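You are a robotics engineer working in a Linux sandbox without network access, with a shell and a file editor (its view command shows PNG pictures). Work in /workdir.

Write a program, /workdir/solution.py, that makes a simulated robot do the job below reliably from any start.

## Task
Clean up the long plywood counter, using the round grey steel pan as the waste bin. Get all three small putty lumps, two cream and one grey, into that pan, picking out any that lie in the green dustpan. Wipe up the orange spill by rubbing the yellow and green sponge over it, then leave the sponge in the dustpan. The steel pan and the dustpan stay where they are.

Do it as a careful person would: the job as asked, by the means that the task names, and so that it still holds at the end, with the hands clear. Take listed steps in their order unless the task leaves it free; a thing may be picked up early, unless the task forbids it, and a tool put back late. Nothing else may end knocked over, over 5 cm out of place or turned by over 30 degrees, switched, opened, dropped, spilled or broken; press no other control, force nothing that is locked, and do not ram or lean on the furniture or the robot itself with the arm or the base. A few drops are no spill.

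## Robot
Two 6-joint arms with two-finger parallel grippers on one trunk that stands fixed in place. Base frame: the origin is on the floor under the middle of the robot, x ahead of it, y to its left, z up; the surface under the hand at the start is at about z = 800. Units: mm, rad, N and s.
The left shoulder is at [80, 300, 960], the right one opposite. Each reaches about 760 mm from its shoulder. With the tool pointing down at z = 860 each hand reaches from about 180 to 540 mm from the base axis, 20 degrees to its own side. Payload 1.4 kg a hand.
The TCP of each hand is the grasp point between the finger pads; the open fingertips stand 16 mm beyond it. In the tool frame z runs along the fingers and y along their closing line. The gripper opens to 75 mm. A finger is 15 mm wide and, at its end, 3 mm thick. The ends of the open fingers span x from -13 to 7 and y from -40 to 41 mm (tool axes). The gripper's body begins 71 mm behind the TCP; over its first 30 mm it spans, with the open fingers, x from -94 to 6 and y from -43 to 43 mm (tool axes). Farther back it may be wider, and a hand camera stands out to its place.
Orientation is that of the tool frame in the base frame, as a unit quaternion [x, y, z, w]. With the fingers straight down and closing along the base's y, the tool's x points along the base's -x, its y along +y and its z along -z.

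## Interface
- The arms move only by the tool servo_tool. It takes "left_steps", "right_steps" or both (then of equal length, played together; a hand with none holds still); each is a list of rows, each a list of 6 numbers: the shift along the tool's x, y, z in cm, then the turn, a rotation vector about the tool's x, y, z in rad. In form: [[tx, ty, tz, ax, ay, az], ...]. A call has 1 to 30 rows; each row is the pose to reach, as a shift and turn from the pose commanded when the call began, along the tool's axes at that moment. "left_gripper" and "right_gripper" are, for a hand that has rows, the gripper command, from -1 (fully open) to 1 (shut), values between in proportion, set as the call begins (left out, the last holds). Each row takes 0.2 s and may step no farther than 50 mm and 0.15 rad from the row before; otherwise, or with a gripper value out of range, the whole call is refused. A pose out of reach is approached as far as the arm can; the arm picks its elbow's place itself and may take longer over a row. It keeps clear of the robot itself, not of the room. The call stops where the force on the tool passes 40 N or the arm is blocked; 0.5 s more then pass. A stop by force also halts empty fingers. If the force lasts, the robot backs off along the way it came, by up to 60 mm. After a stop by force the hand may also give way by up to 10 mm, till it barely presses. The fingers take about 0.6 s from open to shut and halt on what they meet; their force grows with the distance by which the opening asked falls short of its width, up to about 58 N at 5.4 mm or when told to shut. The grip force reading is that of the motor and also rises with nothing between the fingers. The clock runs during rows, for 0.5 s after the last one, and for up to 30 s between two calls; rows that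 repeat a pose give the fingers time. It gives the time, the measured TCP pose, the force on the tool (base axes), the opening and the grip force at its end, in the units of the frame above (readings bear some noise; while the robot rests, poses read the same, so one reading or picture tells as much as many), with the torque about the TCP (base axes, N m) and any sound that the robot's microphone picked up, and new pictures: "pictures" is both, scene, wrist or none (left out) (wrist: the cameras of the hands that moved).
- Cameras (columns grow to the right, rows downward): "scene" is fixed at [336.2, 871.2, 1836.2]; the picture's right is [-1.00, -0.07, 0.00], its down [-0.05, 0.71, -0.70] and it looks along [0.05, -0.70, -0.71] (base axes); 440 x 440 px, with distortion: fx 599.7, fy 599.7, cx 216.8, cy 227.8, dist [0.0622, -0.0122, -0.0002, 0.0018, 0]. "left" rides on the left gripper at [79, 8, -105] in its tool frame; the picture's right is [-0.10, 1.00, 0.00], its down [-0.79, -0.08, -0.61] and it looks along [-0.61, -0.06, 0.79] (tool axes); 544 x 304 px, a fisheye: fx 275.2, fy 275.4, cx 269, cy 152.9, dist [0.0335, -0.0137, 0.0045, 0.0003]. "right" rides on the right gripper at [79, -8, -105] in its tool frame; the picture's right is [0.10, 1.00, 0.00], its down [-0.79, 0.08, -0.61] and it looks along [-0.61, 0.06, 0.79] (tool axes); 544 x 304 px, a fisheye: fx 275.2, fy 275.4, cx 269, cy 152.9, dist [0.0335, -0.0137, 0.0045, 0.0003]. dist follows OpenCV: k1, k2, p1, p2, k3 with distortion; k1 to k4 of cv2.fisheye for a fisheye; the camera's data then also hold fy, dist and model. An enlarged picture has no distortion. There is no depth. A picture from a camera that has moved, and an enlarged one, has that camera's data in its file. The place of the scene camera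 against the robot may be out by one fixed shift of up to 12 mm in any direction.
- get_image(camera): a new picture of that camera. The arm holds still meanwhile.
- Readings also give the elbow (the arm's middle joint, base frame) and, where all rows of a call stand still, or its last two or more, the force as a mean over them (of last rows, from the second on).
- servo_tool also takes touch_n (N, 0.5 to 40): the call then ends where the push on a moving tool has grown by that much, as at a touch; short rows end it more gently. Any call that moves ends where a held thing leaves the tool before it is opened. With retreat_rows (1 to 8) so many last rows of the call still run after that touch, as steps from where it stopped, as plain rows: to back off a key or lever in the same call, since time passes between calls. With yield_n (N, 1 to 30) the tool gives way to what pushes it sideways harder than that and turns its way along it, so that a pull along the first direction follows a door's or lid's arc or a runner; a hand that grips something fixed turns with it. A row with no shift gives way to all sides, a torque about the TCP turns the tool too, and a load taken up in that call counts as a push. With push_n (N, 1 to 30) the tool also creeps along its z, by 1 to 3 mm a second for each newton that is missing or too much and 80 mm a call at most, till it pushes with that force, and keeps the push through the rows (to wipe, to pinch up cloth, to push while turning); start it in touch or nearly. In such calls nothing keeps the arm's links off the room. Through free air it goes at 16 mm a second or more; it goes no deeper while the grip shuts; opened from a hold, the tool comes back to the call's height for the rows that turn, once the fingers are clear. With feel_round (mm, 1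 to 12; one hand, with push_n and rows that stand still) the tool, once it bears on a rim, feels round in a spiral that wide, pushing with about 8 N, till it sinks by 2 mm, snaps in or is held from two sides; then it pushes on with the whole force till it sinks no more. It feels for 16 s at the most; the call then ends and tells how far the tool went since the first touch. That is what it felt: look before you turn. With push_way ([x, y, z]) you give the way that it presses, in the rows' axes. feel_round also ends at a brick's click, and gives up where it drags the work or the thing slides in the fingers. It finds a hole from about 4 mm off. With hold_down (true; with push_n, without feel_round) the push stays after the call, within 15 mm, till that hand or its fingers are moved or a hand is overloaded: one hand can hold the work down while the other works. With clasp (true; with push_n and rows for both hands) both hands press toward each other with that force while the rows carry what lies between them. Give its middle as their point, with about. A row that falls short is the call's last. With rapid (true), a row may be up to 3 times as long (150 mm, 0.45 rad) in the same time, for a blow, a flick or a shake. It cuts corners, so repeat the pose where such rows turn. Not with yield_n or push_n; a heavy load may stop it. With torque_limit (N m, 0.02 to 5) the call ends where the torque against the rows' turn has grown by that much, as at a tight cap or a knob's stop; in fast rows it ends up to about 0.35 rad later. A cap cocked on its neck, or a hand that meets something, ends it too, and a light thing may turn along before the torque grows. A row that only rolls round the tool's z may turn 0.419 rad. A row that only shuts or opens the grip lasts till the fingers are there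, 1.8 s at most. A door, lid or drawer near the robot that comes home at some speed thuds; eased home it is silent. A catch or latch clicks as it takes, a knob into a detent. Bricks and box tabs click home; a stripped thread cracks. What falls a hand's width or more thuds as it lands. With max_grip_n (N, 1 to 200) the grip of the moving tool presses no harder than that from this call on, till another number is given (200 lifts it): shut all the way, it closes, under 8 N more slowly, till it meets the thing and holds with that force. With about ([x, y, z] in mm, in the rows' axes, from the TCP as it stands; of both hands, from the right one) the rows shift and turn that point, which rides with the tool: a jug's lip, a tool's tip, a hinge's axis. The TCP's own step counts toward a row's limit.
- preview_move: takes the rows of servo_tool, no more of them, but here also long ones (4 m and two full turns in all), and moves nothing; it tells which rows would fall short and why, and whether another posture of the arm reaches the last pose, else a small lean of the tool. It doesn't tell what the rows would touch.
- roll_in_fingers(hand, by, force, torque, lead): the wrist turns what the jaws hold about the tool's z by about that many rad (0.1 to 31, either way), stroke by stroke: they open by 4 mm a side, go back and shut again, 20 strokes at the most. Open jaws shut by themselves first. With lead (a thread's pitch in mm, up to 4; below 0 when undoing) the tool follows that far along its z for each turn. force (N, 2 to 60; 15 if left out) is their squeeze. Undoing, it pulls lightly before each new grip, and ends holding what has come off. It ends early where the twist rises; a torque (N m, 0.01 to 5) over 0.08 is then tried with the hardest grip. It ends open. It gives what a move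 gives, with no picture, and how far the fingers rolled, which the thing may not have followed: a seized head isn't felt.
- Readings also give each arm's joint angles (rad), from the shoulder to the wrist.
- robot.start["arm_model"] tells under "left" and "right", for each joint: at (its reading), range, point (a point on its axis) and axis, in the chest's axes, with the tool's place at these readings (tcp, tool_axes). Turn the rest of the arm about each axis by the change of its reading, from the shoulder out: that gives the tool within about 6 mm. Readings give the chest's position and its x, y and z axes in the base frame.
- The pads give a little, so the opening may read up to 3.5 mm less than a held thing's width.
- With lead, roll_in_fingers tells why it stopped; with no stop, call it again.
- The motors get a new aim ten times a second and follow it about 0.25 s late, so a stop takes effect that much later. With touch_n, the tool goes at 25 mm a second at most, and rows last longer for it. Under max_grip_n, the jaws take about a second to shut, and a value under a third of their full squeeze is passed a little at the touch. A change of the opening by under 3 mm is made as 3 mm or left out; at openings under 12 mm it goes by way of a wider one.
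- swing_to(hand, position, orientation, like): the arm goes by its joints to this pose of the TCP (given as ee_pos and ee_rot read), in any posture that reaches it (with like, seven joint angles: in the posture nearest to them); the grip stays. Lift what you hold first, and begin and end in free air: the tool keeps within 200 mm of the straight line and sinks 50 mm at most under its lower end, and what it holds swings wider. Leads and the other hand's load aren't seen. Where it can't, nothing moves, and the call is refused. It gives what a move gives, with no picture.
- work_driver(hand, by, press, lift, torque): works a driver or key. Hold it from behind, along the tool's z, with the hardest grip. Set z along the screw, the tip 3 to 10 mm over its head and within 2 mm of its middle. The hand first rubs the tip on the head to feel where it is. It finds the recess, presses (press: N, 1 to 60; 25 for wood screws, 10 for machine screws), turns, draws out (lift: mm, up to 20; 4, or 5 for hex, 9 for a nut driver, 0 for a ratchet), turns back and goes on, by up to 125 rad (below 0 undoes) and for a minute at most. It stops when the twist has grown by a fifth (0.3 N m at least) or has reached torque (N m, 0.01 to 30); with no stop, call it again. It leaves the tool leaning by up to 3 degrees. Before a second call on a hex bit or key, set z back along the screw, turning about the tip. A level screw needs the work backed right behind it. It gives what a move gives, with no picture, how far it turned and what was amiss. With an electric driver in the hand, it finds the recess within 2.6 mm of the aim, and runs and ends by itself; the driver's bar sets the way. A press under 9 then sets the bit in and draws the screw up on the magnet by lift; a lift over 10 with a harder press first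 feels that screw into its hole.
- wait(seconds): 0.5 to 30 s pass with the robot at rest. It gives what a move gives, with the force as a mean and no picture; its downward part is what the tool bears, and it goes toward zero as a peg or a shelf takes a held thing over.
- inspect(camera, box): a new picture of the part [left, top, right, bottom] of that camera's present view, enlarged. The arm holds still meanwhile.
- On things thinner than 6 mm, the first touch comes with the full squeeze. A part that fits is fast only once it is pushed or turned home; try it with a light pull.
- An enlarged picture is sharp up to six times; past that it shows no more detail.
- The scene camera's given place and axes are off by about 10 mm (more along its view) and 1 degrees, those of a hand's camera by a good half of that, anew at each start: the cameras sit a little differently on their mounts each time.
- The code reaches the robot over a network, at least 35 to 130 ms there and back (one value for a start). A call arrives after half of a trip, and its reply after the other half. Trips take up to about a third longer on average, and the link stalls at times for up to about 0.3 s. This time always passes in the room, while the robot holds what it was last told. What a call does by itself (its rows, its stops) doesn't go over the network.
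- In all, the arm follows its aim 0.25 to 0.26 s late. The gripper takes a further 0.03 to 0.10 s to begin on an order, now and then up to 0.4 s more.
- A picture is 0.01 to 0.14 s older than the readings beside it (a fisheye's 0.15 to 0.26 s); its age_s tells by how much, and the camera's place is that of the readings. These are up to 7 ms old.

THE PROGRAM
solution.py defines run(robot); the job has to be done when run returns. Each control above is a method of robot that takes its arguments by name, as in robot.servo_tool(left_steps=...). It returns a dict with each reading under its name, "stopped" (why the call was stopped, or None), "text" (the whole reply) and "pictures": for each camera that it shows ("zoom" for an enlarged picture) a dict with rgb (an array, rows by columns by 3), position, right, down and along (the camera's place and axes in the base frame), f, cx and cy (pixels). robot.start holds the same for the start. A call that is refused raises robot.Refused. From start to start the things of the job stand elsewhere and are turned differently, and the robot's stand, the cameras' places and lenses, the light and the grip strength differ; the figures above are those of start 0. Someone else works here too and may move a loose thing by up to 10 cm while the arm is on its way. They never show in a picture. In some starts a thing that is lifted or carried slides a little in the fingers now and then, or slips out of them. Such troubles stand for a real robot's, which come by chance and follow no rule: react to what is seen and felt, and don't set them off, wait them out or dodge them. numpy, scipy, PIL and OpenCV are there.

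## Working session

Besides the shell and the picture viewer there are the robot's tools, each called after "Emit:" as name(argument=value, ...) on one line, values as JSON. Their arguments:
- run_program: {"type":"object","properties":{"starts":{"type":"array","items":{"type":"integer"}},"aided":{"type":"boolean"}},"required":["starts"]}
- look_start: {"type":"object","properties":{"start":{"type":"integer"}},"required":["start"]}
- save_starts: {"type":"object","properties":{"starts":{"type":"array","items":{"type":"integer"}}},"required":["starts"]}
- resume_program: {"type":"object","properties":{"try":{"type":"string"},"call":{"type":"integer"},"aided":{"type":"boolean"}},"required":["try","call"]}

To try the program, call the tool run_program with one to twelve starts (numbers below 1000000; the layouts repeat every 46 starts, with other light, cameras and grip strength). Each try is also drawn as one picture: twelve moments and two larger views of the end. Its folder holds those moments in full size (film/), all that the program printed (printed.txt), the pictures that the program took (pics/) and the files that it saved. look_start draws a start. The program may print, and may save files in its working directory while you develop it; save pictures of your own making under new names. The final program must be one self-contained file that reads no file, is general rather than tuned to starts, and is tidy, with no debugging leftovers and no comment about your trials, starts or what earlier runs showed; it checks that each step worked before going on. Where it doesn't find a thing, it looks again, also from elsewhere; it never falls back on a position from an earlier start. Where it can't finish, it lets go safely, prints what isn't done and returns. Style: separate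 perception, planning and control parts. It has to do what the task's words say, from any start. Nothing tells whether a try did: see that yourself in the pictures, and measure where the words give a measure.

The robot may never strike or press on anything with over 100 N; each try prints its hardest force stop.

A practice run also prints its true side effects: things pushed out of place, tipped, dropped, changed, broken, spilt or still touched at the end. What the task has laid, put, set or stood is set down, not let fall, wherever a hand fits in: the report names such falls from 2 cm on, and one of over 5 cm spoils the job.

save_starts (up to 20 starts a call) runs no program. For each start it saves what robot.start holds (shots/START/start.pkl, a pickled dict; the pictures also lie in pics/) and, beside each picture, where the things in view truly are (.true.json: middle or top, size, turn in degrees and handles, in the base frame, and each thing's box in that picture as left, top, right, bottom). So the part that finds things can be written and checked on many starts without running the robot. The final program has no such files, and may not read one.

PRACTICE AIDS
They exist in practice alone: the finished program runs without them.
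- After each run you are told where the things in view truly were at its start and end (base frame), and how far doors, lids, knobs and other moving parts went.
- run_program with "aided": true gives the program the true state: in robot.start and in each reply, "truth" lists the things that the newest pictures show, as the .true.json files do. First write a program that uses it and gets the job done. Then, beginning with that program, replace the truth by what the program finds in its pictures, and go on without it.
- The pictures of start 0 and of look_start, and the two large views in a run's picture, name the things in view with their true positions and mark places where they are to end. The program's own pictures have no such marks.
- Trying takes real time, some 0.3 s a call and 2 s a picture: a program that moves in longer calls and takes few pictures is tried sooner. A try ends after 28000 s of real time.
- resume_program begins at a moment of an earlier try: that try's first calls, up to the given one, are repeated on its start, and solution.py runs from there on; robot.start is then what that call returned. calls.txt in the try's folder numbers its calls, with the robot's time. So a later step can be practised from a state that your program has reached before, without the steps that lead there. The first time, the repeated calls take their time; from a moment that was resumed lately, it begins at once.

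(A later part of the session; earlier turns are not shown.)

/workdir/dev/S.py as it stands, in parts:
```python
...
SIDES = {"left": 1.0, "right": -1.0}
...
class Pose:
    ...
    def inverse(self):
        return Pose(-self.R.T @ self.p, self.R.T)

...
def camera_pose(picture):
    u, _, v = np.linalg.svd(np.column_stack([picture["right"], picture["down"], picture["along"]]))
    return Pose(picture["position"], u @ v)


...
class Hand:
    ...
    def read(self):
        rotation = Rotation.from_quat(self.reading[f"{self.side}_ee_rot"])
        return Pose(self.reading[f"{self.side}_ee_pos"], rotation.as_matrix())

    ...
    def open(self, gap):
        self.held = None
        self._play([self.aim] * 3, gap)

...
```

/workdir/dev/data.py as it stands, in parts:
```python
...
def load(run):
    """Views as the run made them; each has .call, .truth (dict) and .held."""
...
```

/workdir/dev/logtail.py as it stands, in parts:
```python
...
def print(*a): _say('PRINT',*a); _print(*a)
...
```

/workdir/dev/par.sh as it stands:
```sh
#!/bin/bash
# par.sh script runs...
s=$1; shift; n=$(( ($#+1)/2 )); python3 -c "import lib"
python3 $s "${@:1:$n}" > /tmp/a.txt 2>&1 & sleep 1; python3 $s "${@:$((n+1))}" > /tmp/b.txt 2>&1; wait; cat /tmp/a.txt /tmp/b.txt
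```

```bash
cd /workdir/dev; cat > t_rest.py <<'EOF'
from data import *
tot=0
for run in sys.argv[1:]:
    L=pickle.load(open(run+'/log.pkl','rb')); d=L[0][2]
    rd=lambda r,h: Pose(r[h+'_ee_pos'],Rotation.from_quat(r[h+'_ee_rot']).as_matrix())
    G={h:rd(d,h).inverse()@camera_pose(d['pictures'][h]) for h in SIDES}
    M={int(m[1]):float(m[2]) for m in re.finditer(r'look #(\d+) (-?[\d.]+)',open(run+'/trace.txt').read())}
    for i,(n,k,r) in enumerate(L):
        if n=='get_image' and L[i-1][0]=='wait':
            h=k['camera']; tot+=1
            a=rd(L[i-2][2],h); b=rd(L[i-1][2],h); c=camera_pose(r['pictures'][h])@G[h].inverse()
            if np.linalg.norm(c.p-b.p)>1.0 or np.linalg.norm(a.p-b.p)>3: print(run.split('/')[-1],i,h,b.p,'move->wait',b.p-a.p,'wait->pic',c.p-b.p,M.get(i))
print(tot)
EOF
./par.sh t_rest.py $(ls ../runs/0[34]*/views.pkl | xargs -n1 dirname)
```

```text
030_start315 15 left [466.5 261.  991.6] move->wait [0.1 0.  0.1] wait->pic [-0.2  1.2  0.2] None
030_start315 34 right [ 465.8 -261.   991.4] move->wait [ 0.   0.  -0.1] wait->pic [0.9 1.2 0.3] None
030_start315 40 right [ 393.3 -149.4  996.3] move->wait [0. 0. 0.] wait->pic [-1.7  0.3  0.3] None
030_start315 47 left [387.5 201.8 865.3] move->wait [-0.4  0.1 -1.1] wait->pic [ 1.4 -0.4  0. ] 0.95
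030_start315 50 left [392.1 196.6 831.2] move->wait [ 0.  -0.8  0.1] wait->pic [ 0.9 -0.5 -0.1] 0.95
030_start315 63 left [569.8  54.5 898.8] move->wait [-0.1 -0.3  0.2] wait->pic [-0.7  0.2 -0.9] 0.79
030_start315 66 left [615.1  33.8 898.7] move->wait [0.  0.1 0.2] wait->pic [-0.7  0.5 -0.7] 0.85
030_start315 98 left [566.7  63.8 889.2] move->wait [-0.1  0.  -0.1] wait->pic [-0.7  0.7 -0.7] 0.77
030_start315 101 left [615.9  39.  898.2] move->wait [0.1 0.  0.2] wait->pic [-0.6  1.  -0.8] 0.84
030_start315 120 right [ 549.8 -268.7  874.9] move->wait [0.1 0.  0. ] wait->pic [-1.8  1.   0.2] 0.77
030_start315 123 right [ 547.2 -263.7  849.4] move->wait [-0.1  0.1  0. ] wait->pic [-2.   1.1  0.3] 0.75
030_start315 133 right [503.6  43.9 905.9] move->wait [0. 0. 0.] wait->pic [0.7 0.7 0.3] 0.88
030_start315 136 right [622.9  10.2 917. ] move->wait [ 0.  -0.1 -0.1] wait->pic [0.6 0.6 0.6] 0.76
030_start315 160 left [480.4 258.7 988.3] move->wait [ 0.  -0.1  0.1] wait->pic [-0.2  1.4 -0.2] 0.91
030_start315 179 right [ 461.9 -258.5  990.8] move->wait [0. 0. 0.] wait->pic [0.8 1.  0.3] 0.88
030_start315 185 right [ 387.9 -146.8  996. ] move->wait [ 0.  -0.2 -0.1] wait->pic [-1.3  0.2  0.2] 0.92
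030_start315 192 right [473.4 -46.2 881. ] move->wait [0.1 0.1 0.1] wait->pic [ 0.7  1.7 -0. ] 0.8
030_start315 196 right [473.4 -44.5 855.3] move->wait [-0.1  0.  -0.1] wait->pic [1.  2.1 0.4] 0.72
030_start315 220 right [466.2 -85.9 956.6] move->wait [0.  0.  0.1] wait->pic [-1.1  0.3  0.2] 0.77
030_start315 223 right [ 544.6 -251.9  923.5] move->wait [ 0.  -0.1 -0.2] wait->pic [-1.2  0.   0.4] 0.78
030_start315 241 right [ 558.9 -260.8  836.1] move->wait [-0.1 -0.1  0. ] wait->pic [-1.1  0.2  0.2] 0.53
030_start315 253 right [ 549.6 -256.6  881.6] move->wait [0.1 0.  0. ] wait->pic [-0.9  0.3  0.7] 0.66
030_start315 264 left [480.5 258.8 988. ] move->wait [-0.1 -0.1 -0.1] wait->pic [-0.1  1.2  0.1] 0.91
030_start315 283 right [ 461.4 -259.   991. ] move->wait [0.1 0.  0.1] wait->pic [1.1 1.  0.4] 0.85
030_start315 289 right [ 387.6 -147.4  996.4] move->wait [0. 0. 0.] wait->pic [-1.7  0.5  0.3] 0.85
030_start330 34 right [ 464.8 -260.7  992.5] move->wait [0.  0.1 0. ] wait->pic [-1.5 -0.5 -0.4] None
030_start330 40 right [ 392.4 -148.2  996.5] move->wait [-0.1 -0.1 -0.1] wait->pic [ 1.1 -1.2  0.1] None
030_start330 72 right [ 458.6 -259.3  991.6] move->wait [0. 0. 0.] wait->pic [-1.3 -0.5 -0. ] 0.91
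030_start330 78 right [ 390.1 -144.7  996.9] move->wait [ 0.  -0.1  0. ] wait->pic [ 1.  -1.4  0.1] 0.92
030_start330 86 right [335.9 134.5 875.2] move->wait [0.  0.  0.1] wait->pic [-2.1 -1.4  0. ] 0.94
030_start330 92 right [335.2 125.4 843.6] move->wait [ 0.4 -0.2 -0.1] wait->pic [-1.7 -1.5  0.1] 0.89
030_start330 115 left [508.9 256.9 985.1] move->wait [-0.4  0.   0.2] wait->pic [-0.5 -0.9  0.3] 0.89
030_start330 134 right [ 458.1 -259.8  990.5] move->wait [0.1 0.1 0. ] wait->pic [-1.4 -0.6 -0. ] 0.91
030_start330 140 right [ 390.6 -146.6  996.5] move->wait [ 0.  -0.1  0. ] wait->pic [ 1.  -1.2  0.3] 0.92
030_start330 169 left [507.2 256.5 985.7] move->wait [ 0.  -0.1  0. ] wait->pic [-0.3 -0.8  0.7] 0.89
030_start330 188 right [ 458.3 -260.2  991.1] move->wait [ 0.1  0.1 -0.1] wait->pic [-1.5 -0.4  0. ] 0.9
030_start330 194 right [ 388.1 -146.3  996.1] move->wait [0.1 0.  0.1] wait->pic [ 1.3 -0.9  0.2] 0.93
030_start330 219 left [525.7  -8.8 895.4] move->wait [ 0.  -0.1  0.1] wait->pic [-0.9 -0.1  0.6] 0.86
030_start330 233 left [516.2 179.7 862.4] move->wait [-0.1  0.  -0.1] wait->pic [-0.6  0.8 -0.1] 0.83
030_start330 237 left [516.9 179.8 835.1] move->wait [-0.2  0.  -0.4] wait->pic [-0.8  0.9  0.1] 0.77
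030_start330 248 left [405.9 -14.5 938.7] move->wait [-1.  -0.4  2.9] wait->pic [ 0.6 -0.2  0.5] 0.9
030_start330 251 left [522.2   8.2 897. ] move->wait [ 0.8  1.  -0.1] wait->pic [-1.1 -1.2  0.6] 0.8
030_start330 265 right [ 448.6 -271.7  872.2] move->wait [0. 0. 0.] wait->pic [-1.8 -1.   0.1] 0.81
030_start330 269 right [ 451.4 -269.   849.6] move->wait [-0.1  0.   0. ] wait->pic [-1.5 -1.1 -0. ] 0.82
030_start330 302 left [508.4 257.  986.2] move->wait [ 0.1 -0.1  0. ] wait->pic [-0.6 -0.9  0.4] 0.8
030_start330 321 right [ 458.9 -259.   990.3] move->wait [-0.1  0.1 -0.1] wait->pic [-1.4 -0.9  0.1] 0.91
030_start330 327 right [ 389.9 -146.2  996.7] move->wait [-0.1 -0.1 -0.1] wait->pic [ 1.  -1.2  0.4] 0.92
030_start330 335 right [375.8 -61.5 878.7] move->wait [0.  0.  0.1] wait->pic [-1.7 -1.2 -0.3] 0.8
030_start330 339 right [375.2 -59.3 855.4] move->wait [-0.1 -0.1 -0.1] wait->pic [-2.  -1.3  0.1] 0.74
030_start330 347 right [385.4  17.6 856.8] move->wait [0.1 0.  0. ] wait->pic [-1.1 -0.2  0.6] 0.83
030_start330 360 right [451.1 -73.5 902.5] move->wait [0.  0.1 0.2] wait->pic [-1.5 -0.3 -0.2] 0.83
030_start330 363 right [ 389.5 -152.6  905.2] move->wait [-0.1  0.  -0.1] wait->pic [-1.1 -0.1  0. ] 0.8
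030_start330 406 left [508.2 257.3 985.9] move->wait [ 0.  -0.1  0. ] wait->pic [-0.5 -1.   0.3] 0.78
030_start330 425 right [ 458.3 -260.1  989.8] move->wait [0.2 0.  0. ] wait->pic [-1.6 -0.4 -0.2] 0.8
030_start330 431 right [ 390.2 -146.3  995.8] move->wait [-0.1 -0.1 -0.1] wait->pic [ 0.9 -1.1  0.2] 0.89
030_start333 15 left [465.1 261.1 991.1] move->wait [0. 0. 0.] wait->pic [-1.   0.1  0.4] None
030_start333 21 left [393.1 148.4 996.6] move->wait [0.  0.1 0. ] wait->pic [0.5 0.9 0.3] None
030_start333 34 right [ 464.5 -260.2  992. ] move->wait [0. 0. 0.] wait->pic [-0.6  1.4  0.2] None
030_start333 40 right [ 392.  -148.2  997.6] move->wait [0. 0. 0.] wait->pic [-0.8 -1.3  0.3] None
030_start333 47 left [548.4 217.9 870.5] move->wait [0. 0. 0.] wait->pic [0.  1.1 0.3] 0.84
030_start333 51 left [551.3 212.  835. ] move->wait [ 0.1 -0.1  0. ] wait->pic [0.  1.6 0.5] 0.85
030_start333 64 left [484.5 -18.1 896.5] move->wait [-1.1 -0.3 -0.5] wait->pic [-0.4  0.9  0.6] 0.84
030_start333 67 left [586.1  44.2 903.7] move->wait [0.5 0.4 0. ] wait->pic [-1.1  0.2 -0.3] 0.77
030_start333 82 left [501.3 138.7 860.1] move->wait [0. 0. 0.] wait->pic [-1.3  0.7  0.4] 0.87
030_start333 85 left [503.4 141.9 843.3] move->wait [-0.1  0.   0. ] wait->pic [-1.3  0.7  0.2] 0.87
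030_start333 101 left [589.   70.9 901.5] move->wait [0. 0. 0.] wait->pic [-1.4  0.2 -0.3] 0.74
030_start333 118 right [ 545.4 -324.1  875.3] move->wait [-0.1  0.  -0.2] wait->pic [-1.6  1.5  0.1] 0.81
030_start333 122 right [ 545.3 -323.4  849.6] move->wait [0.1 0.1 0.1] wait->pic [-1.8  1.8 -0. ] 0.85
030_start333 139 right [597.9  12.2 897.6] move->wait [0.1 0.2 0.4] wait->pic [-0.9  0.5  0.9] 0.57
030_start333 159 left [477.1 263.1 987.9] move->wait [ 0.  -0.1  0. ] wait->pic [-1.   0.3  0.3] 0.89
030_start333 178 right [ 491.7 -258.5  987.4] move->wait [0.  0.1 0. ] wait->pic [-0.9  1.3  0.2] 0.84
030_start333 184 right [ 413.6 -148.7  990. ] move->wait [ 0.  -0.1 -0.1] wait->pic [-0.9 -1.3 -0. ] 0.92
030_start333 260 left [476.4 263.7 988. ] move->wait [ 0.  -0.1  0. ] wait->pic [-0.9 -0.   0.5] 0.88
030_start333 266 left [407.  148.  995.7] move->wait [-0.1 -0.1  0. ] wait->pic [0.4 0.9 0.2] 0.9
030_start333 279 right [ 488.6 -258.7  989.1] move->wait [ 0.   0.  -0.1] wait->pic [-1.1  1.7  0. ] 0.76
030_start333 285 right [ 414.  -148.9  990. ] move->wait [ 0.  -0.1  0. ] wait->pic [-0.9 -1.2 -0.1] 0.87
030_start339 21 left [393.7 148.7 997. ] move->wait [0. 0. 0.] wait->pic [-0.8 -0.8 -0. ] None
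030_start339 34 right [ 466.1 -260.4  991.9] move->wait [0. 0. 0.] wait->pic [ 0.5 -1.5  0.2] None
030_start339 40 right [ 392.6 -148.9  996.1] move->wait [0. 0. 0.] wait->pic [1.1 0.8 0.2] None
030_start339 47 left [390.2 129.7 865.6] move->wait [ 0.1 -0.1  0. ] wait->pic [-0.7 -0.8  0.1] 0.87
030_start339 82 left [414.  146.7 990.2] move->wait [0. 0. 0.] wait->pic [-0.7 -1.   0.2] 0.94
030_start339 95 right [ 495.9 -260.1  986.8] move->wait [0.  0.1 0. ] wait->pic [ 0.4 -1.4  0. ] 0.85
030_start339 101 right [ 412.9 -148.   992.3] move->wait [0. 0. 0.] wait->pic [0.8 1.  0.4] 0.91
030_start339 154 left [565.3   3.9 898.1] move->wait [ 0.  -0.1  0.2] wait->pic [-0.6  0.3 -1. ] 0.83
030_start339 168 right [ 498.  -275.6  871.7] move->wait [0. 0. 0.] wait->pic [1.9 1.3 0.1] 0.79
030_start339 172 right [ 504.4 -266.   851.6] move->wait [ 0.   0.1 -0.1] wait->pic [2.2 1.2 0. ] 0.83
030_start339 182 right [ 560.3 -134.1  891.2] move->wait [0. 0. 0.] wait->pic [ 0.1 -1.  -0.8] 0.8
030_start339 185 right [564.9  -8.8 898.2] move->wait [0.  0.1 0.1] wait->pic [ 0.1 -0.8 -0.8] 0.74
030_start339 210 left [414.  146.3 990.6] move->wait [ 0.   0.  -0.1] wait->pic [-0.8 -1.   0.1] 0.84
030_start339 223 right [ 493.5 -260.5  986.4] move->wait [0. 0. 0.] wait->pic [ 0.7 -1.  -0.2] 0.85
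030_start339 229 right [ 413.5 -147.4  992. ] move->wait [ 0.  -0.2 -0.1] wait->pic [0.9 1.2 0.6] 0.9
030_start339 237 right [384.4 -92.1 877.3] move->wait [0. 0. 0.] wait->pic [ 1.6 -1.6 -0.2] 0.76
030_start339 241 right [384.8 -87.8 854.1] move->wait [ 0.  -0.2  0. ] wait->pic [ 1.7 -2.  -0.4] 0.69
030_start339 266 right [ 417.2 -358.7  912.8] move->wait [0.  0.  0.1] wait->pic [ 0.2 -1.5 -0.1] 0.77
030_start339 269 right [ 488.6 -291.8  915.5] move->wait [0.1 0.  0.2] wait->pic [ 0.4 -1.  -0.2] 0.72
030_start339 286 right [ 495.8 -273.2  832.1] move->wait [0.1 0.  0.1] wait->pic [ 0.1 -1.3 -0. ] 0.58
030_start339 298 right [ 492.  -281.   874.5] move->wait [0.  0.  0.1] wait->pic [ 0.2 -1.1  0.1] 0.74
030_start339 328 right [ 495.6 -260.   985.8] move->wait [0. 0. 0.] wait->pic [ 0.3 -1.6 -0.3] 0.71
030_start339 334 right [ 411.5 -148.2  993. ] move->wait [-0.3 -0.1 -0.1] wait->pic [0.8 1.2 0.2] 0.89
030_start340 34 right [ 465.4 -261.   991.4] move->wait [ 0.1  0.  -0.1] wait->pic [-1.8 -1.4  0.4] None
030_start340 40 right [ 393.8 -148.2  996.1] move->wait [0.1 0.  0. ] wait->pic [ 1.3 -0.4  0.5] None
030_start340 61 right [ 507.6 -101.3  934.1] move->wait [-0.1 -0.1 -0.2] wait->pic [-1.3 -0.7 -0.1] 0.76
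030_start340 64 right [555.  -84.8 901.3] move->wait [-0.2  0.2 -0.2] wait->pic [-0.9 -1.2  0.1] 0.74
030_start340 79 left [469.7 155.1 871.1] move->wait [ 0.  -0.1  0.1] wait->pic [-0.1 -1.5 -0.2] 0.84
030_start340 83 left [468.5 153.6 838.9] move->wait [ 0.2 -0.1  0.1] wait->pic [-0.2 -1.4  0.1] 0.82
030_start340 107 right [ 448.6 -321.8  875.4] move->wait [0. 0. 0.] wait->pic [ 1.7 -1.2  0.5] 0.79
030_start340 110 right [ 454.1 -318.1  856.7] move->wait [0.  0.1 0. ] wait->pic [ 1.9 -1.   0.3] 0.78
030_start340 119 right [ 585.4 -194.   901.4] move->wait [-0.1  0.5  0.2] wait->pic [-1.2 -0.2 -0. ] 0.8
030_start340 122 right [555.7 -96.2 888.3] move->wait [-0.2  0.5  0.2] wait->pic [-1.1 -1.   0.3] 0.75
030_start340 145 left [459.9 260.2 990.8] move->wait [0.  0.1 0. ] wait->pic [ 0.2 -1.1  0.3] 0.82
030_start340 164 right [ 490.1 -258.6  988.7] move->wait [ 0.   0.1 -0.1] wait->pic [-1.7 -1.8  0.1] 0.85
030_start340 167 right [ 463.  -126.2  981.4] move->wait [ 0.   0.  -0.1] wait->pic [-1.1 -0.4  0.4] 0.8
030_start340 170 right [ 408.2 -150.1  994.7] move->wait [0.1 0.  0.1] wait->pic [ 1.4 -0.3  0.6] 0.91
030_start340 177 right [ 296.5 -120.3  875.2] move->wait [0. 0. 0.] wait->pic [-1.6 -1.3  0.5] 0.86
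030_start340 181 right [ 297.3 -124.1  856. ] move->wait [ 0.  -0.1  0. ] wait->pic [-1.4 -1.5  0.6] 0.87
030_start340 190 right [418.4  20.9 855.1] move->wait [0.1 0.1 0.1] wait->pic [ 1.4 -0.3  0.3] 0.59
030_start340 203 right [ 306.7 -107.   870.1] move->wait [ 0.  -0.1  0.1] wait->pic [ 1.7 -0.2  0.3] 0.75
030_start340 206 right [395.6 -37.8 872.9] move->wait [0.  0.2 0.1] wait->pic [ 1.3 -0.6  0.5] 0.7
030_start340 209 right [ 448.6 -264.8  912.4] move->wait [-0.1  0.1 -0.2] wait->pic [ 2.1 -1.2  0.4] 0.77
030_start340 212 right [ 457.2 -311.3  915.4] move->wait [ 0.1 -0.1  0.1] wait->pic [ 2.1 -1.4  0.5] 0.82
030_start340 228 right [ 458.2 -313.7  833.5] move->wait [0. 0. 0.] wait->pic [ 2.  -1.2  0.6] 0.76
030_start340 240 right [ 458.2 -313.7  880.3] move->wait [0.3 0.  0.4] wait->pic [ 1.9 -1.1  0.3] 0.82
030_start340 251 left [460.3 260.4 990.1] move->wait [0. 0. 0.] wait->pic [-0. -1. -0.] 0.81
030_start340 270 right [ 491.6 -259.3  988.4] move->wait [ 0.   0.  -0.1] wait->pic [-1.5 -1.6  0.2] 0.77
030_start340 276 right [ 409.  -149.2  995.3] move->wait [0.1 0.  0.1] wait->pic [ 1.3 -0.5  0.4] 0.89
030_start342 34 right [ 467.3 -260.7  993.3] move->wait [ 0.   0.  -0.2] wait->pic [ 1.1  0.2 -0.3] None
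030_start342 40 right [ 392.  -149.4  997.2] move->wait [ 0.   0.  -0.1] wait->pic [-1.3  1.2 -0.3] None
030_start342 50 left [374.7 250.2 832.2] move->wait [-0.1  0.  -0.1] wait->pic [0.7 0.9 0.1] 0.86
030_start342 63 left [555.1  46.4 900. ] move->wait [-0.1  0.1 -2. ] wait->pic [-0.1  0.9 -1. ] 0.84
030_start342 79 left [488.1 188.2 858.1] move->wait [0.  0.1 0. ] wait->pic [0.9 1.1 0. ] 0.83
030_start342 83 left [489.3 192.1 839.5] move->wait [0. 0. 0.] wait->pic [ 0.5  1.1 -0. ] 0.79
030_start342 112 right [ 449.  -271.1  874.5] move->wait [0.  0.1 0.1] wait->pic [ 1.4  0.9 -0.3] 0.84
030_start342 115 right [ 456.  -267.2  854.7] move->wait [0.1 0.  0. ] wait->pic [ 1.4  0.7 -0.4] 0.84
030_start342 123 right [375.6  55.4 954. ] move->wait [0.  0.  0.1] wait->pic [ 1.   0.3 -0.5] 0.93
030_start342 126 right [581.7  18.5 912.3] move->wait [0.1 0.  0.1] wait->pic [ 1.2  0.2 -0.9] 0.69
030_start342 147 left [486.4 261.9 985.8] move->wait [ 0.  -0.1  0. ] wait->pic [ 0.2  1.  -0.1] 0.84
030_start342 166 right [ 469.7 -259.2  991.5] move->wait [ 0.1  0.  -0.7] wait->pic [1.5 0.4 0.2] 0.93
030_start342 172 right [ 391.1 -147.1  994.8] move->wait [-0.1 -0.1  0. ] wait->pic [-1.4  0.9 -0.5] 0.92
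030_start342 179 right [343.9 -58.2 880.1] move->wait [0.1 0.  0. ] wait->pic [ 1.4  0.2 -0.5] 0.91
030_start342 182 right [343.9 -57.6 855.4] move->wait [-0.1 -0.1 -0.2] wait->pic [ 1.3  0.7 -0.5] 0.91
030_start342 190 right [393.   13.1 856.1] move->wait [ 0.   0.2 -0.2] wait->pic [ 1.1  0.4 -0.3] 0.9
030_start342 203 right [414.1 -45.5 860.5] move->wait [0.1 0.  0.2] wait->pic [ 1.4  0.4 -0.1] 0.88
030_start342 206 right [ 393.7 -157.1  905.5] move->wait [-0.2 -0.1 -0.3] wait->pic [ 1.1  0.  -0.1] 0.76
030_start342 269 right [ 470.2 -259.9  992.4] move->wait [ 0.   0.1 -0.1] wait->pic [ 1.5  0.5 -0.3] 0.85
030_start342 275 right [ 389.9 -147.7  994.2] move->wait [ 0.1 -0.2  0.1] wait->pic [-1.5  0.9 -0.2] 0.92
030_start343 34 right [ 466.4 -261.3  991.4] move->wait [0.1 0.  0. ] wait->pic [-0.3  1.   0.2] None
030_start343 40 right [ 393.5 -149.1  996.6] move->wait [ 0.  -0.1  0. ] wait->pic [-1.2 -0.6  0.2] None
030_start343 98 left [573.3  34.  912.8] move->wait [ 0.1  0.1 -0.1] wait->pic [-0.9  0.4 -0.3] 0.84
< truncated lines 149-670 >
... 1.1 0.2] 0.86
040_start28930 368 right [ 463.7 -260.   990.2] move->wait [0.1 0.  0.1] wait->pic [-1.9  1.3  0.3] 0.74
040_start28930 374 right [ 389.9 -147.5  991.3] move->wait [-0.1  0.  -0.1] wait->pic [ 0.1 -1.5  0.1] 0.92
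040_start28930 398 right [479.9 -42.2 856.9] move->wait [0.  0.  0.1] wait->pic [-0.9  1.   0.5] 0.87
040_start28930 411 right [ 528.  -141.3  899.2] move->wait [ 0.  -0.1  0. ] wait->pic [-0.8  1.3  0.6] 0.68
040_start28930 414 right [ 455.  -206.1  903.5] move->wait [ 0.  -0.1 -0.1] wait->pic [-0.8  1.2  0.2] 0.49
040_start28930 463 left [467.9 258.6 989.6] move->wait [ 0.  -0.2 -0.2] wait->pic [-0.7 -0.7  0.7] 0.85
040_start28930 469 left [392.8 148.  993.3] move->wait [0.  0.1 0. ] wait->pic [0.5 1.2 0.6] 0.86
040_start28930 482 right [ 463.8 -260.7  990.4] move->wait [0.  0.1 0. ] wait->pic [-1.6  1.2  0.1] 0.59
040_start28930 485 right [ 461.5 -119.9  981.6] move->wait [0.  0.  0.1] wait->pic [-0.1  0.9  0.5] 0.86
040_start28930 488 right [ 391.4 -147.6  990.6] move->wait [-0.1 -0.1  0. ] wait->pic [ 0.1 -1.6  0.3] 0.83
040_start298488 21 left [393.6 148.4 996.7] move->wait [0. 0. 0.] wait->pic [-0.6 -1.   0.3] None
040_start298488 34 right [ 464.4 -260.2  992. ] move->wait [0.  0.1 0.1] wait->pic [ 1.3 -1.5 -0.2] None
040_start298488 37 right [ 459.4 -121.3  985.5] move->wait [0.  0.  0.1] wait->pic [ 0.5 -0.8 -0.6] None
040_start298488 40 right [ 393.5 -148.1  997. ] move->wait [ 0.1 -0.1  0.1] wait->pic [0.3 1.1 0. ] None
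040_start298488 75 left [522.7 276.4 862.3] move->wait [0.  0.1 0.1] wait->pic [-0.4 -1.  -0.1] 0.87
040_start298488 79 left [525.5 277.9 844.8] move->wait [0. 0. 0.] wait->pic [-0.7 -0.7 -0.2] 0.87
040_start298488 104 right [ 553.1 -273.   874.9] move->wait [0.1 0.1 0.1] wait->pic [1.2 1.6 0.1] 0.85
040_start298488 107 right [ 552.8 -266.6  854.8] move->wait [-0.1  0.   0. ] wait->pic [ 1.3  1.7 -0.1] 0.85
040_start298488 117 right [624.8 -60.  905. ] move->wait [0.  0.  0.1] wait->pic [ 1.1 -0.5 -1.4] 0.84
040_start298488 120 right [609.4  66.  919.9] move->wait [0.  0.1 0.2] wait->pic [ 0.9 -0.7 -1.2] 0.55
040_start298488 139 left [465.2 260.  990.2] move->wait [ 0.1 -0.1  0. ] wait->pic [1.  0.1 0. ] 0.88
040_start298488 158 right [ 458.4 -259.2  990.9] move->wait [-0.1  0.1  0. ] wait->pic [ 1.5 -1.5 -0.2] 0.94
040_start298488 164 right [ 390.1 -145.6  995.8] move->wait [0. 0. 0.] wait->pic [0.4 1.2 0.2] 0.94
040_start298488 175 right [404.9 -52.  854.8] move->wait [-0.2 -0.2 -0.3] wait->pic [ 0.3  0.8 -0.8] 0.83
040_start298488 187 right [449.7 113.2 862.4] move->wait [ 0.2  0.4 -0.1] wait->pic [ 0.4 -1.1 -0.3] 0.84
040_start298488 197 right [510.  -31.9 903.7] move->wait [0.5 0.2 1.6] wait->pic [ 0.3 -1.  -0.7] 0.86
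040_start298488 200 right [ 447.2 -124.2  905.8] move->wait [-0.1  0.  -0.1] wait->pic [ 0.6 -1.2 -0.3] 0.7
040_start298488 203 right [ 529.9 -197.7  922.5] move->wait [0.  0.  0.1] wait->pic [ 0.7  1.2 -0.6] 0.88
040_start298488 206 right [ 555.4 -243.   919.3] move->wait [ 0.1 -0.1  0.2] wait->pic [ 0.6  1.1 -1. ] 0.86
040_start298488 223 right [ 564.4 -262.   834.9] move->wait [0. 0. 0.] wait->pic [ 0.5  1.4 -0.3] 0.75
040_start298488 240 right [ 559.5 -253.1  883.5] move->wait [0.1 0.1 0.5] wait->pic [ 0.8  1.3 -0.5] 0.75
040_start298488 270 right [ 459.6 -260.2  990.9] move->wait [ 0.   0.1 -0.1] wait->pic [ 1.3 -1.4 -0.5] 0.83
040_start298488 273 right [ 459.3 -116.8  986.8] move->wait [-0.1  0.   0. ] wait->pic [ 0.  -0.6 -1. ] 0.84
040_start298488 276 right [ 387.7 -146.9  995.3] move->wait [0.1 0.  0.1] wait->pic [0.3 1.2 0.2] 0.88
040_start461 15 left [479.2 259.1 992.2] move->wait [0. 0. 0.] wait->pic [-0.6 -1.   0.2] None
040_start461 34 right [ 465.8 -260.3  991.4] move->wait [0.1 0.1 0. ] wait->pic [-1.9 -1.2  0.2] None
040_start461 40 right [ 394.3 -148.4  997. ] move->wait [-0.1  0.   0. ] wait->pic [ 1.4 -0.7  0.1] None
040_start461 47 left [413.3 206.1 867.2] move->wait [0. 0. 0.] wait->pic [-0.8  0.8  0.2] 0.94
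040_start461 63 left [553.5  -4.2 923.5] move->wait [ 0.1  0.1 -0.1] wait->pic [-1.1  0.2  0.5] 0.86
040_start461 66 left [596.2 -29.3 922.9] move->wait [ 0.  -0.1  0.2] wait->pic [-1.  -0.2  0.4] 0.8
040_start461 80 left [566.2 163.4 876.9] move->wait [0. 0. 0.] wait->pic [-0.8 -0.7  0.3] 0.7
040_start461 85 left [569.1 171.6 847.6] move->wait [0.1 0.  0.1] wait->pic [-0.7 -0.7  0.5] 0.6
040_start461 92 left [557.   -7.7 911.6] move->wait [0.  0.  0.2] wait->pic [-1.4  0.1  0.2] 0.86
040_start461 95 left [605.3 -29.7 925.4] move->wait [0.1 0.  0.1] wait->pic [-1.1  0.1  0.2] 0.84
040_start461 112 right [ 498.2 -275.   875.9] move->wait [0.1 0.1 0. ] wait->pic [ 2.  -2.1 -0.1] 0.86
040_start461 116 right [ 500.4 -267.8  853.3] move->wait [-0.1  0.1 -0.2] wait->pic [ 1.7 -1.9  0. ] 0.79
040_start461 125 right [432.5  32.9 951.4] move->wait [ 0.   0.1 -0.1] wait->pic [-1.1 -0.4  0.3] 0.89
040_start461 128 right [618.7 -35.4 915.3] move->wait [-0.2  0.1 -0.8] wait->pic [-1.2 -0.4  0.4] 0.68
040_start461 145 left [454.  363.6 993.4] move->wait [0.  0.1 0. ] wait->pic [-0.9 -0.2  0.6] 0.83
040_start461 148 left [455.6 258.6 991.7] move->wait [0.  0.  0.1] wait->pic [-0.6 -1.   0.2] 0.85
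040_start461 154 left [386.6 138.4 996.3] move->wait [0.  0.1 0. ] wait->pic [-0.8  0.7  0.1] 0.87
040_start461 167 right [ 465.6 -259.4  988.4] move->wait [ 0.   0.  -0.2] wait->pic [-1.9 -0.8  0.2] 0.94
040_start461 173 right [ 386.7 -147.4  997.5] move->wait [ 0.1 -0.1  0.1] wait->pic [ 1.8 -1.2  0.1] 0.94
040_start461 180 right [353.4 -60.5 875. ] move->wait [0.  0.  0.1] wait->pic [ 1.1 -0.7  0.2] 0.86
040_start461 185 right [354.2 -57.3 853.9] move->wait [-0.1  0.  -0.1] wait->pic [ 1.2 -0.4  0.3] 0.81
040_start461 198 right [404.9 103.  854.6] move->wait [ 0.  -0.1 -0.2] wait->pic [-1.  -0.3  0.4] 0.83
040_start461 208 right [465.4 -37.8 861.6] move->wait [-0.1 -0.1 -0.1] wait->pic [-1.4 -0.5  0.3] 0.85
040_start461 211 right [ 403.  -130.4  902.5] move->wait [0.1 0.2 0.1] wait->pic [-1.1 -0.2  0.2] 0.76
040_start461 217 right [ 502.4 -296.3  914.8] move->wait [0.1 0.  0. ] wait->pic [-2.2 -1.9  0.2] 0.79
040_start461 235 right [ 504.1 -277.3  830.5] move->wait [0.1 0.  0. ] wait->pic [-2.1 -1.9  0.1] 0.59
040_start461 251 right [ 503.4 -285.9  874. ] move->wait [ 0.2 -0.1  0. ] wait->pic [-2.1 -2.   0.1] 0.89
040_start461 262 left [455.  257.9 992.5] move->wait [ 0.  -0.1  0. ] wait->pic [-0.8 -0.8  0.5] 0.83
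040_start461 268 left [387.  138.7 996.3] move->wait [0.  0.1 0. ] wait->pic [-0.9  0.7 -0.2] 0.87
040_start461 281 right [ 466.2 -259.8  989. ] move->wait [0.2 0.1 0.1] wait->pic [-2.  -1.2  0.2] 0.83
040_start461 287 right [ 389.  -147.1  997.3] move->wait [0. 0. 0.] wait->pic [ 1.3 -0.9 -0.1] 0.92
040_start462 21 left [394.5 148.2 996.5] move->wait [0.2 0.1 0.1] wait->pic [ 0.1 -1.1  0.1] None
040_start462 34 right [ 466.7 -261.1  992.9] move->wait [0.1 0.  0.2] wait->pic [ 1.8 -0.5 -0.1] None
040_start462 40 right [ 393.5 -148.2  997.6] move->wait [0.1 0.  0.1] wait->pic [-0.3  1.7 -0. ] None
040_start462 59 left [492.8  16.  956.1] move->wait [ 0.1 -0.1  0.1] wait->pic [-0.4  0.6 -0.9] 0.84
040_start462 62 left [547.4  -7.4 917.2] move->wait [0.1 0.  0. ] wait->pic [-0.5  0.4 -1. ] 0.81
040_start462 91 left [591.   98.9 912.6] move->wait [ 0.  -0.1  0. ] wait->pic [-0.5  0.7 -0.7] 0.76
040_start462 94 left [534.7   0.1 900.3] move->wait [ 0.  -0.1 -0.4] wait->pic [-0.5  0.3 -0.9] 0.8
040_start462 108 right [ 501.1 -274.3  876. ] move->wait [ 0.4 -0.1  0.4] wait->pic [ 0.2  2.6 -0.2] 0.85
040_start462 112 right [ 500.8 -269.1  852.3] move->wait [-0.1  0.1 -0.2] wait->pic [ 0.4  2.4 -0.1] 0.82
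040_start462 151 left [388.5 141.1 998. ] move->wait [-0.1  0.1  0. ] wait->pic [ 0.5 -1.1  0. ] 0.89
040_start462 164 right [ 458.5 -258.4  990.4] move->wait [0. 0. 0.] wait->pic [ 1.6 -0.6  0.2] 0.91
040_start462 170 right [ 388.1 -142.6  997.9] move->wait [-0.1  0.   0. ] wait->pic [-0.2  1.8 -0.2] 0.92
040_start462 194 right [375.4 115.4 860.2] move->wait [0.  0.1 0.1] wait->pic [ 1.4 -0.5 -0.6] 0.82
040_start462 207 right [478.  -32.2 914.6] move->wait [0.1 0.1 0.3] wait->pic [ 1.4 -0.6 -0.3] 0.76
040_start462 210 right [ 473.2 -144.1  905.6] move->wait [ 0.  -0.1  0. ] wait->pic [ 1.8 -0.5 -0.2] 0.66
040_start462 259 left [457.2 258.  991.3] move->wait [ 0.1 -0.1  0. ] wait->pic [ 0.5  0.9 -0.3] 0.85
040_start462 265 left [389.9 140.2 997. ] move->wait [0.  0.1 0. ] wait->pic [-0.3 -1.2 -0.2] 0.88
040_start462 278 right [ 458.5 -259.   991.6] move->wait [-0.1  0.1 -0.1] wait->pic [ 1.6 -0.3 -0.3] 0.84
040_start462 284 right [ 389.5 -142.5  997.7] move->wait [0. 0. 0.] wait->pic [-0.2  1.7  0.1] 0.86
040_start468 15 left [464.8 260.3 991.5] move->wait [ 0.  -0.1  0.1] wait->pic [-0.   1.1 -0. ] None
040_start468 34 right [ 465.  -260.7  991.6] move->wait [0.1 0.  0.1] wait->pic [ 0.7  1.4 -0.2] None
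040_start468 40 right [ 392.7 -147.9  997.2] move->wait [-0.6 -0.7  0. ] wait->pic [-2.1  0.1  0.2] None
040_start468 61 left [485.3  16.2 937.8] move->wait [0.8 0.  0.4] wait->pic [-1.   0.8 -0.5] 0.8
040_start468 64 left [526.  -12.8 895.9] move->wait [ 1.2 -2.2  0.8] wait->pic [-0.9  0.9 -0.7] 0.77
040_start468 77 left [517.5 178.6 855.6] move->wait [-0.1  0.   0. ] wait->pic [0.4 1.5 0.4] 0.8
040_start468 81 left [518.2 185.1 837.2] move->wait [ 0.   0.2 -0.1] wait->pic [0.5 1.5 0.4] 0.76
040_start468 95 left [511.1 -11.2 892.2] move->wait [0.3 0.5 0.3] wait->pic [-0.9  0.7 -0.2] 0.8
040_start468 110 right [ 450.3 -273.8  874.1] move->wait [0.1 0.  0.1] wait->pic [-2.7  1.   0. ] 0.87
040_start468 114 right [ 451.9 -267.2  852.2] move->wait [-0.1  0.   0. ] wait->pic [-2.3  1.   0.2] 0.84
040_start468 147 left [501.6 257.1 985.8] move->wait [ 0.  -0.1  0. ] wait->pic [-0.2  1.3  0.1] 0.76
040_start468 166 right [ 460.  -259.4  991.5] move->wait [0.1 0.1 0. ] wait->pic [ 0.8  1.2 -0. ] 0.9
040_start468 172 right [ 389.5 -144.4  997. ] move->wait [0.  0.2 0. ] wait->pic [-1.7  0.2 -0. ] 0.91
040_start468 180 right [376.8 -59.9 877.3] move->wait [0.1 0.1 0. ] wait->pic [0.6 1.8 0.3] 0.85
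040_start468 184 right [378.  -58.9 855.5] move->wait [-0.1  0.  -0.1] wait->pic [ 0.7  2.2 -0.1] 0.8
040_start468 260 left [500.2 257.7 985.8] move->wait [ 0.  -0.1  0. ] wait->pic [-0.1  0.9  0.4] 0.73
040_start468 279 right [ 460.1 -260.7  990.7] move->wait [0. 0. 0.] wait->pic [1.  1.1 0.2] 0.83
040_start468 285 right [ 389.9 -145.   997.1] move->wait [ 0.1 -0.1  0. ] wait->pic [-2.2  0.1  0.3] 0.87
040_start477 34 right [ 466.1 -260.5  992.2] move->wait [0.  0.1 0. ] wait->pic [-1.4 -1.1  0.4] None
040_start477 40 right [ 393.1 -148.2  995.8] move->wait [0. 0. 0.] wait->pic [ 1.1 -0.5  0.1] None
040_start477 113 right [ 494.8 -276.9  870.1] move->wait [0. 0. 0.] wait->pic [-1.3 -1.7  0.5] 0.82
040_start477 116 right [ 501.3 -274.   851.5] move->wait [ 0.   0.  -0.2] wait->pic [-1.1 -1.7  0.6] 0.86
040_start477 125 right [420.1  29.5 938.3] move->wait [0.5 0.7 0.9] wait->pic [-0.9 -0.7  0.2] 0.86
040_start477 128 right [557.2  -9.4 901.8] move->wait [ 0.  -0.1 -0.1] wait->pic [-1.2 -0.5  0.1] 0.76
040_start477 167 right [ 492.1 -260.7  987.9] move->wait [0. 0. 0.] wait->pic [-1.6 -0.9  0.4] 0.93
040_start477 173 right [ 410.7 -149.3  993.1] move->wait [-0.3 -0.1  0.1] wait->pic [ 1.4 -0.6  0.2] 0.94
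040_start477 181 right [382.7 -90.7 877.9] move->wait [0.  0.1 0. ] wait->pic [-1.2 -2.6  0.4] 0.77
040_start477 185 right [385.4 -86.6 854.7] move->wait [ 0.  -0.1 -0.1] wait->pic [-1.2 -2.5  0.6] 0.71
040_start477 215 right [ 492.9 -287.2  912. ] move->wait [-0.1  0.   0. ] wait->pic [-1.4 -1.   0.2] 0.79
040_start477 218 right [ 492.1 -286.8  910.2] move->wait [ 0.  -0.1  0.1] wait->pic [-1.3 -1.2  0.8] 0.79
040_start477 236 right [ 496.8 -273.4  836. ] move->wait [0. 0. 0.] wait->pic [-1.4 -1.2  0.6] 0.74
040_start477 252 right [ 494.8 -281.8  880.4] move->wait [ 0.1 -0.1  0.1] wait->pic [-1.3 -1.2  0.9] 0.77
040_start477 282 right [ 490.2 -261.   987. ] move->wait [0.1 0.1 0. ] wait->pic [-1.4 -1.2  0.4] 0.82
040_start477 288 right [ 409.4 -149.3  993.5] move->wait [ 0.  -0.1 -0.2] wait->pic [ 1.5 -0.3  0.4] 0.9
040_start478 21 left [392.4 148.2 997.4] move->wait [-0.1  0.1 -0.1] wait->pic [-1.  -0.3 -0.2] None
040_start478 34 right [ 464.7 -260.   991.2] move->wait [0.1 0.1 0. ] wait->pic [-0.3 -1.6 -0.5] None
040_start478 37 right [ 459.9 -120.8  985.5] move->wait [0. 0. 0.] wait->pic [-0.2 -0.2 -1.1] None
040_start478 40 right [ 393.2 -148.3  997.1] move->wait [0. 0. 0.] wait->pic [ 1.7  0.6 -0.4] None
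040_start478 48 right [367.6 162.2 864.1] move->wait [ 0.   0.  -0.1] wait->pic [ 0.1 -0.  -1.1] 0.84
040_start478 51 right [368.6 169.9 834. ] move->wait [ 0.  -0.1 -0.1] wait->pic [ 0.1 -0.1 -1.2] 0.89
040_start478 85 left [469.4 155.7 870.5] move->wait [0. 0. 0.] wait->pic [ 0.9 -0.5 -0.3] 0.84
040_start478 91 left [472.5 152.5 842. ] move->wait [-0.1  0.2 -0.2] wait->pic [ 0.9 -0.7 -0.2] 0.82
040_start478 116 right [ 445.2 -320.7  874.3] move->wait [0.1 0.  0. ] wait->pic [ 2.7  0.1 -0.4] 0.86
040_start478 120 right [ 450.9 -314.6  853.9] move->wait [0.1 0.1 0.1] wait->pic [ 2.5 -0.  -0.1] 0.84
040_start478 129 right [461.3 -42.4 908.6] move->wait [-0.5  1.4  0.1] wait->pic [-0.4 -0.9 -1.1] 0.87
040_start478 132 right [557.1 -97.2 901.8] move->wait [1.4 0.4 0.2] wait->pic [-0.4 -1.1 -1. ] 0.77
040_start478 158 left [391.5 147.1 996.4] move->wait [0. 0. 0.] wait->pic [-1.2 -0.5 -0.2] 0.83
040_start478 171 right [ 493.2 -258.2  988.5] move->wait [ 0.   0.  -0.1] wait->pic [-0.3 -1.9 -0.7] 0.89
040_start478 177 right [ 406.5 -148.1  994.6] move->wait [-0.1  0.   0. ] wait->pic [ 1.9  0.6 -0.3] 0.9
040_start478 184 right [ 297.8 -120.   874.5] move->wait [ 0.5  0.3 -0.3] wait->pic [-0.2 -1.6 -0.4] 0.89
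040_start478 188 right [ 299.1 -121.1  855.3] move->wait [ 0.  -0.1 -0.1] wait->pic [-0.2 -1.7 -0.2] 0.88
040_start478 201 right [310.  -19.6 855. ] move->wait [0.1 0.  0. ] wait->pic [ 1.5  0.3 -0.5] 0.8
040_start478 214 right [ 305.5 -104.9  867.8] move->wait [-0.6 -0.9  0. ] wait->pic [ 1.6  0.9 -0.2] 0.78
040_start478 217 right [394.2 -36.3 872.4] move->wait [0.  0.  0.2] wait->pic [ 1.3  0.4 -0.4] 0.75
040_start478 220 right [ 449.8 -264.9  913.2] move->wait [-0.1  0.   0. ] wait->pic [ 2.9  0.1 -0.5] 0.8
040_start478 223 right [ 451.5 -312.4  915.7] move->wait [-0.1 -0.2 -0.1] wait->pic [ 2.9  0.2 -0.1] 0.88
040_start478 238 right [ 451.2 -315.   833.2] move->wait [0.1 0.  0. ] wait->pic [ 2.7 -0.  -0.2] 0.79
040_start478 252 right [ 451.5 -315.   877. ] move->wait [ 0.1 -0.1  0. ] wait->pic [ 2.7  0.  -0.3] 0.87
040_start478 263 left [460.2 260.9 989.6] move->wait [0.1 0.  0. ] wait->pic [ 0.9 -0.3 -0.3] 0.83
040_start478 269 left [391.9 146.6 995.9] move->wait [-0.1  0.   0. ] wait->pic [-1.2 -0.3 -0.4] 0.84
040_start478 282 right [ 493.7 -258.8  988. ] move->wait [0.  0.  0.1] wait->pic [-0.4 -2.2 -0.7] 0.81
040_start478 288 right [ 406.6 -147.7  996. ] move->wait [-0.1  0.   0. ] wait->pic [ 1.5  0.6 -0.3] 0.9
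1090
```

```bash
cd /workdir/dev; sed -i 's/np.linalg.norm(c.p-b.p)>1.0 or np.linalg.norm(a.p-b.p)>3/np.linalg.norm(c.p-b.p)>4.0 or np.linalg.norm(a.p-b.p)>3/' t_rest.py; ./par.sh t_rest.py $(ls ../runs/0[34]*/views.pkl | xargs -n1 dirname) | head -40
```

```text
030_start330 248 left [405.9 -14.5 938.7] move->wait [-1.  -0.4  2.9] wait->pic [ 0.6 -0.2  0.5] 0.9
1142
036_start414 199 right [462.6  88.4 855.7] move->wait [-1.6 -1.4 -2.9] wait->pic [ 0.3 -0.4 -0.8] 0.78
036_start414 215 right [503.5  48.1 851.9] move->wait [4.  3.2 2.3] wait->pic [-0.7 -0.6 -1.5] 0.84
036_start414 225 right [464.3 -57.3 863.5] move->wait [-7.  -4.3 -1.4] wait->pic [-0.5 -0.2  0. ] 0.28
1090
```

```bash
cd /workdir; for r in runs/037_* runs/038_* runs/039_* runs/040_*; do echo "$r: $(tr '\n' '|' < $r/printed.txt | cut -c1-250)"; done; diff /tmp/src_bak_039/f_job.py src/f_job.py
```

```text
runs/037_start257377: Done.|
runs/037_start302634: Done.|
runs/037_start372192: Done.|
runs/037_start439809: Setback: there is no way to take the grey lump|Done.|
runs/037_start453571: Done.|
runs/037_start858423: Done.|
runs/037_start99558: Done.|
runs/038_start131769: Done.|
runs/038_start191817: Done.|
runs/038_start232106: Done.|
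runs/038_start28930: Setback: the cream lump does not stay in one place|Done.|
runs/038_start403022: Done.|
runs/038_start53933: Done.|
runs/038_start630403: Done.|
runs/039_start242814: Done.|
runs/039_start252659: Done.|
runs/039_start290709: Done.|
runs/039_start298488: Setback: the fingers missed the grey lump|Setback: the right arm stopped: stopped in row 1 (right hand): the held thing left the tool; the commanded pose is now the measured one|Setback: the grey lump does not show where it was|Setback: the fingers m
runs/039_start373082: Done.|
runs/039_start379324: Done.|
runs/039_start833854: Done.|
runs/040_start28930: Setback: the fingers did not get down beside the cream lump|Setback: the fingers did not get down beside the cream lump|Setback: the fingers did not get down beside the cream lump|Done.|
runs/040_start298488: Done.|
runs/040_start461: Done.|
runs/040_start462: Done.|
runs/040_start468: Done.|
runs/040_start477: Done.|
runs/040_start478: Done.|
71,73c71
<             for view in views:
<                 if view.side == hand.side:
<                     hand.misreading.add(view)
---
>             hand.misreading = Misreading(hand.side, views)
111c109
<         for _ in range(5):
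---
>         for slack in (1.0, 1.0, 1.5, 2.0, 3.0):
121c119
<                 if has_moved(planned, thing):
---
>                 if has_moved(planned, thing, slack):
```

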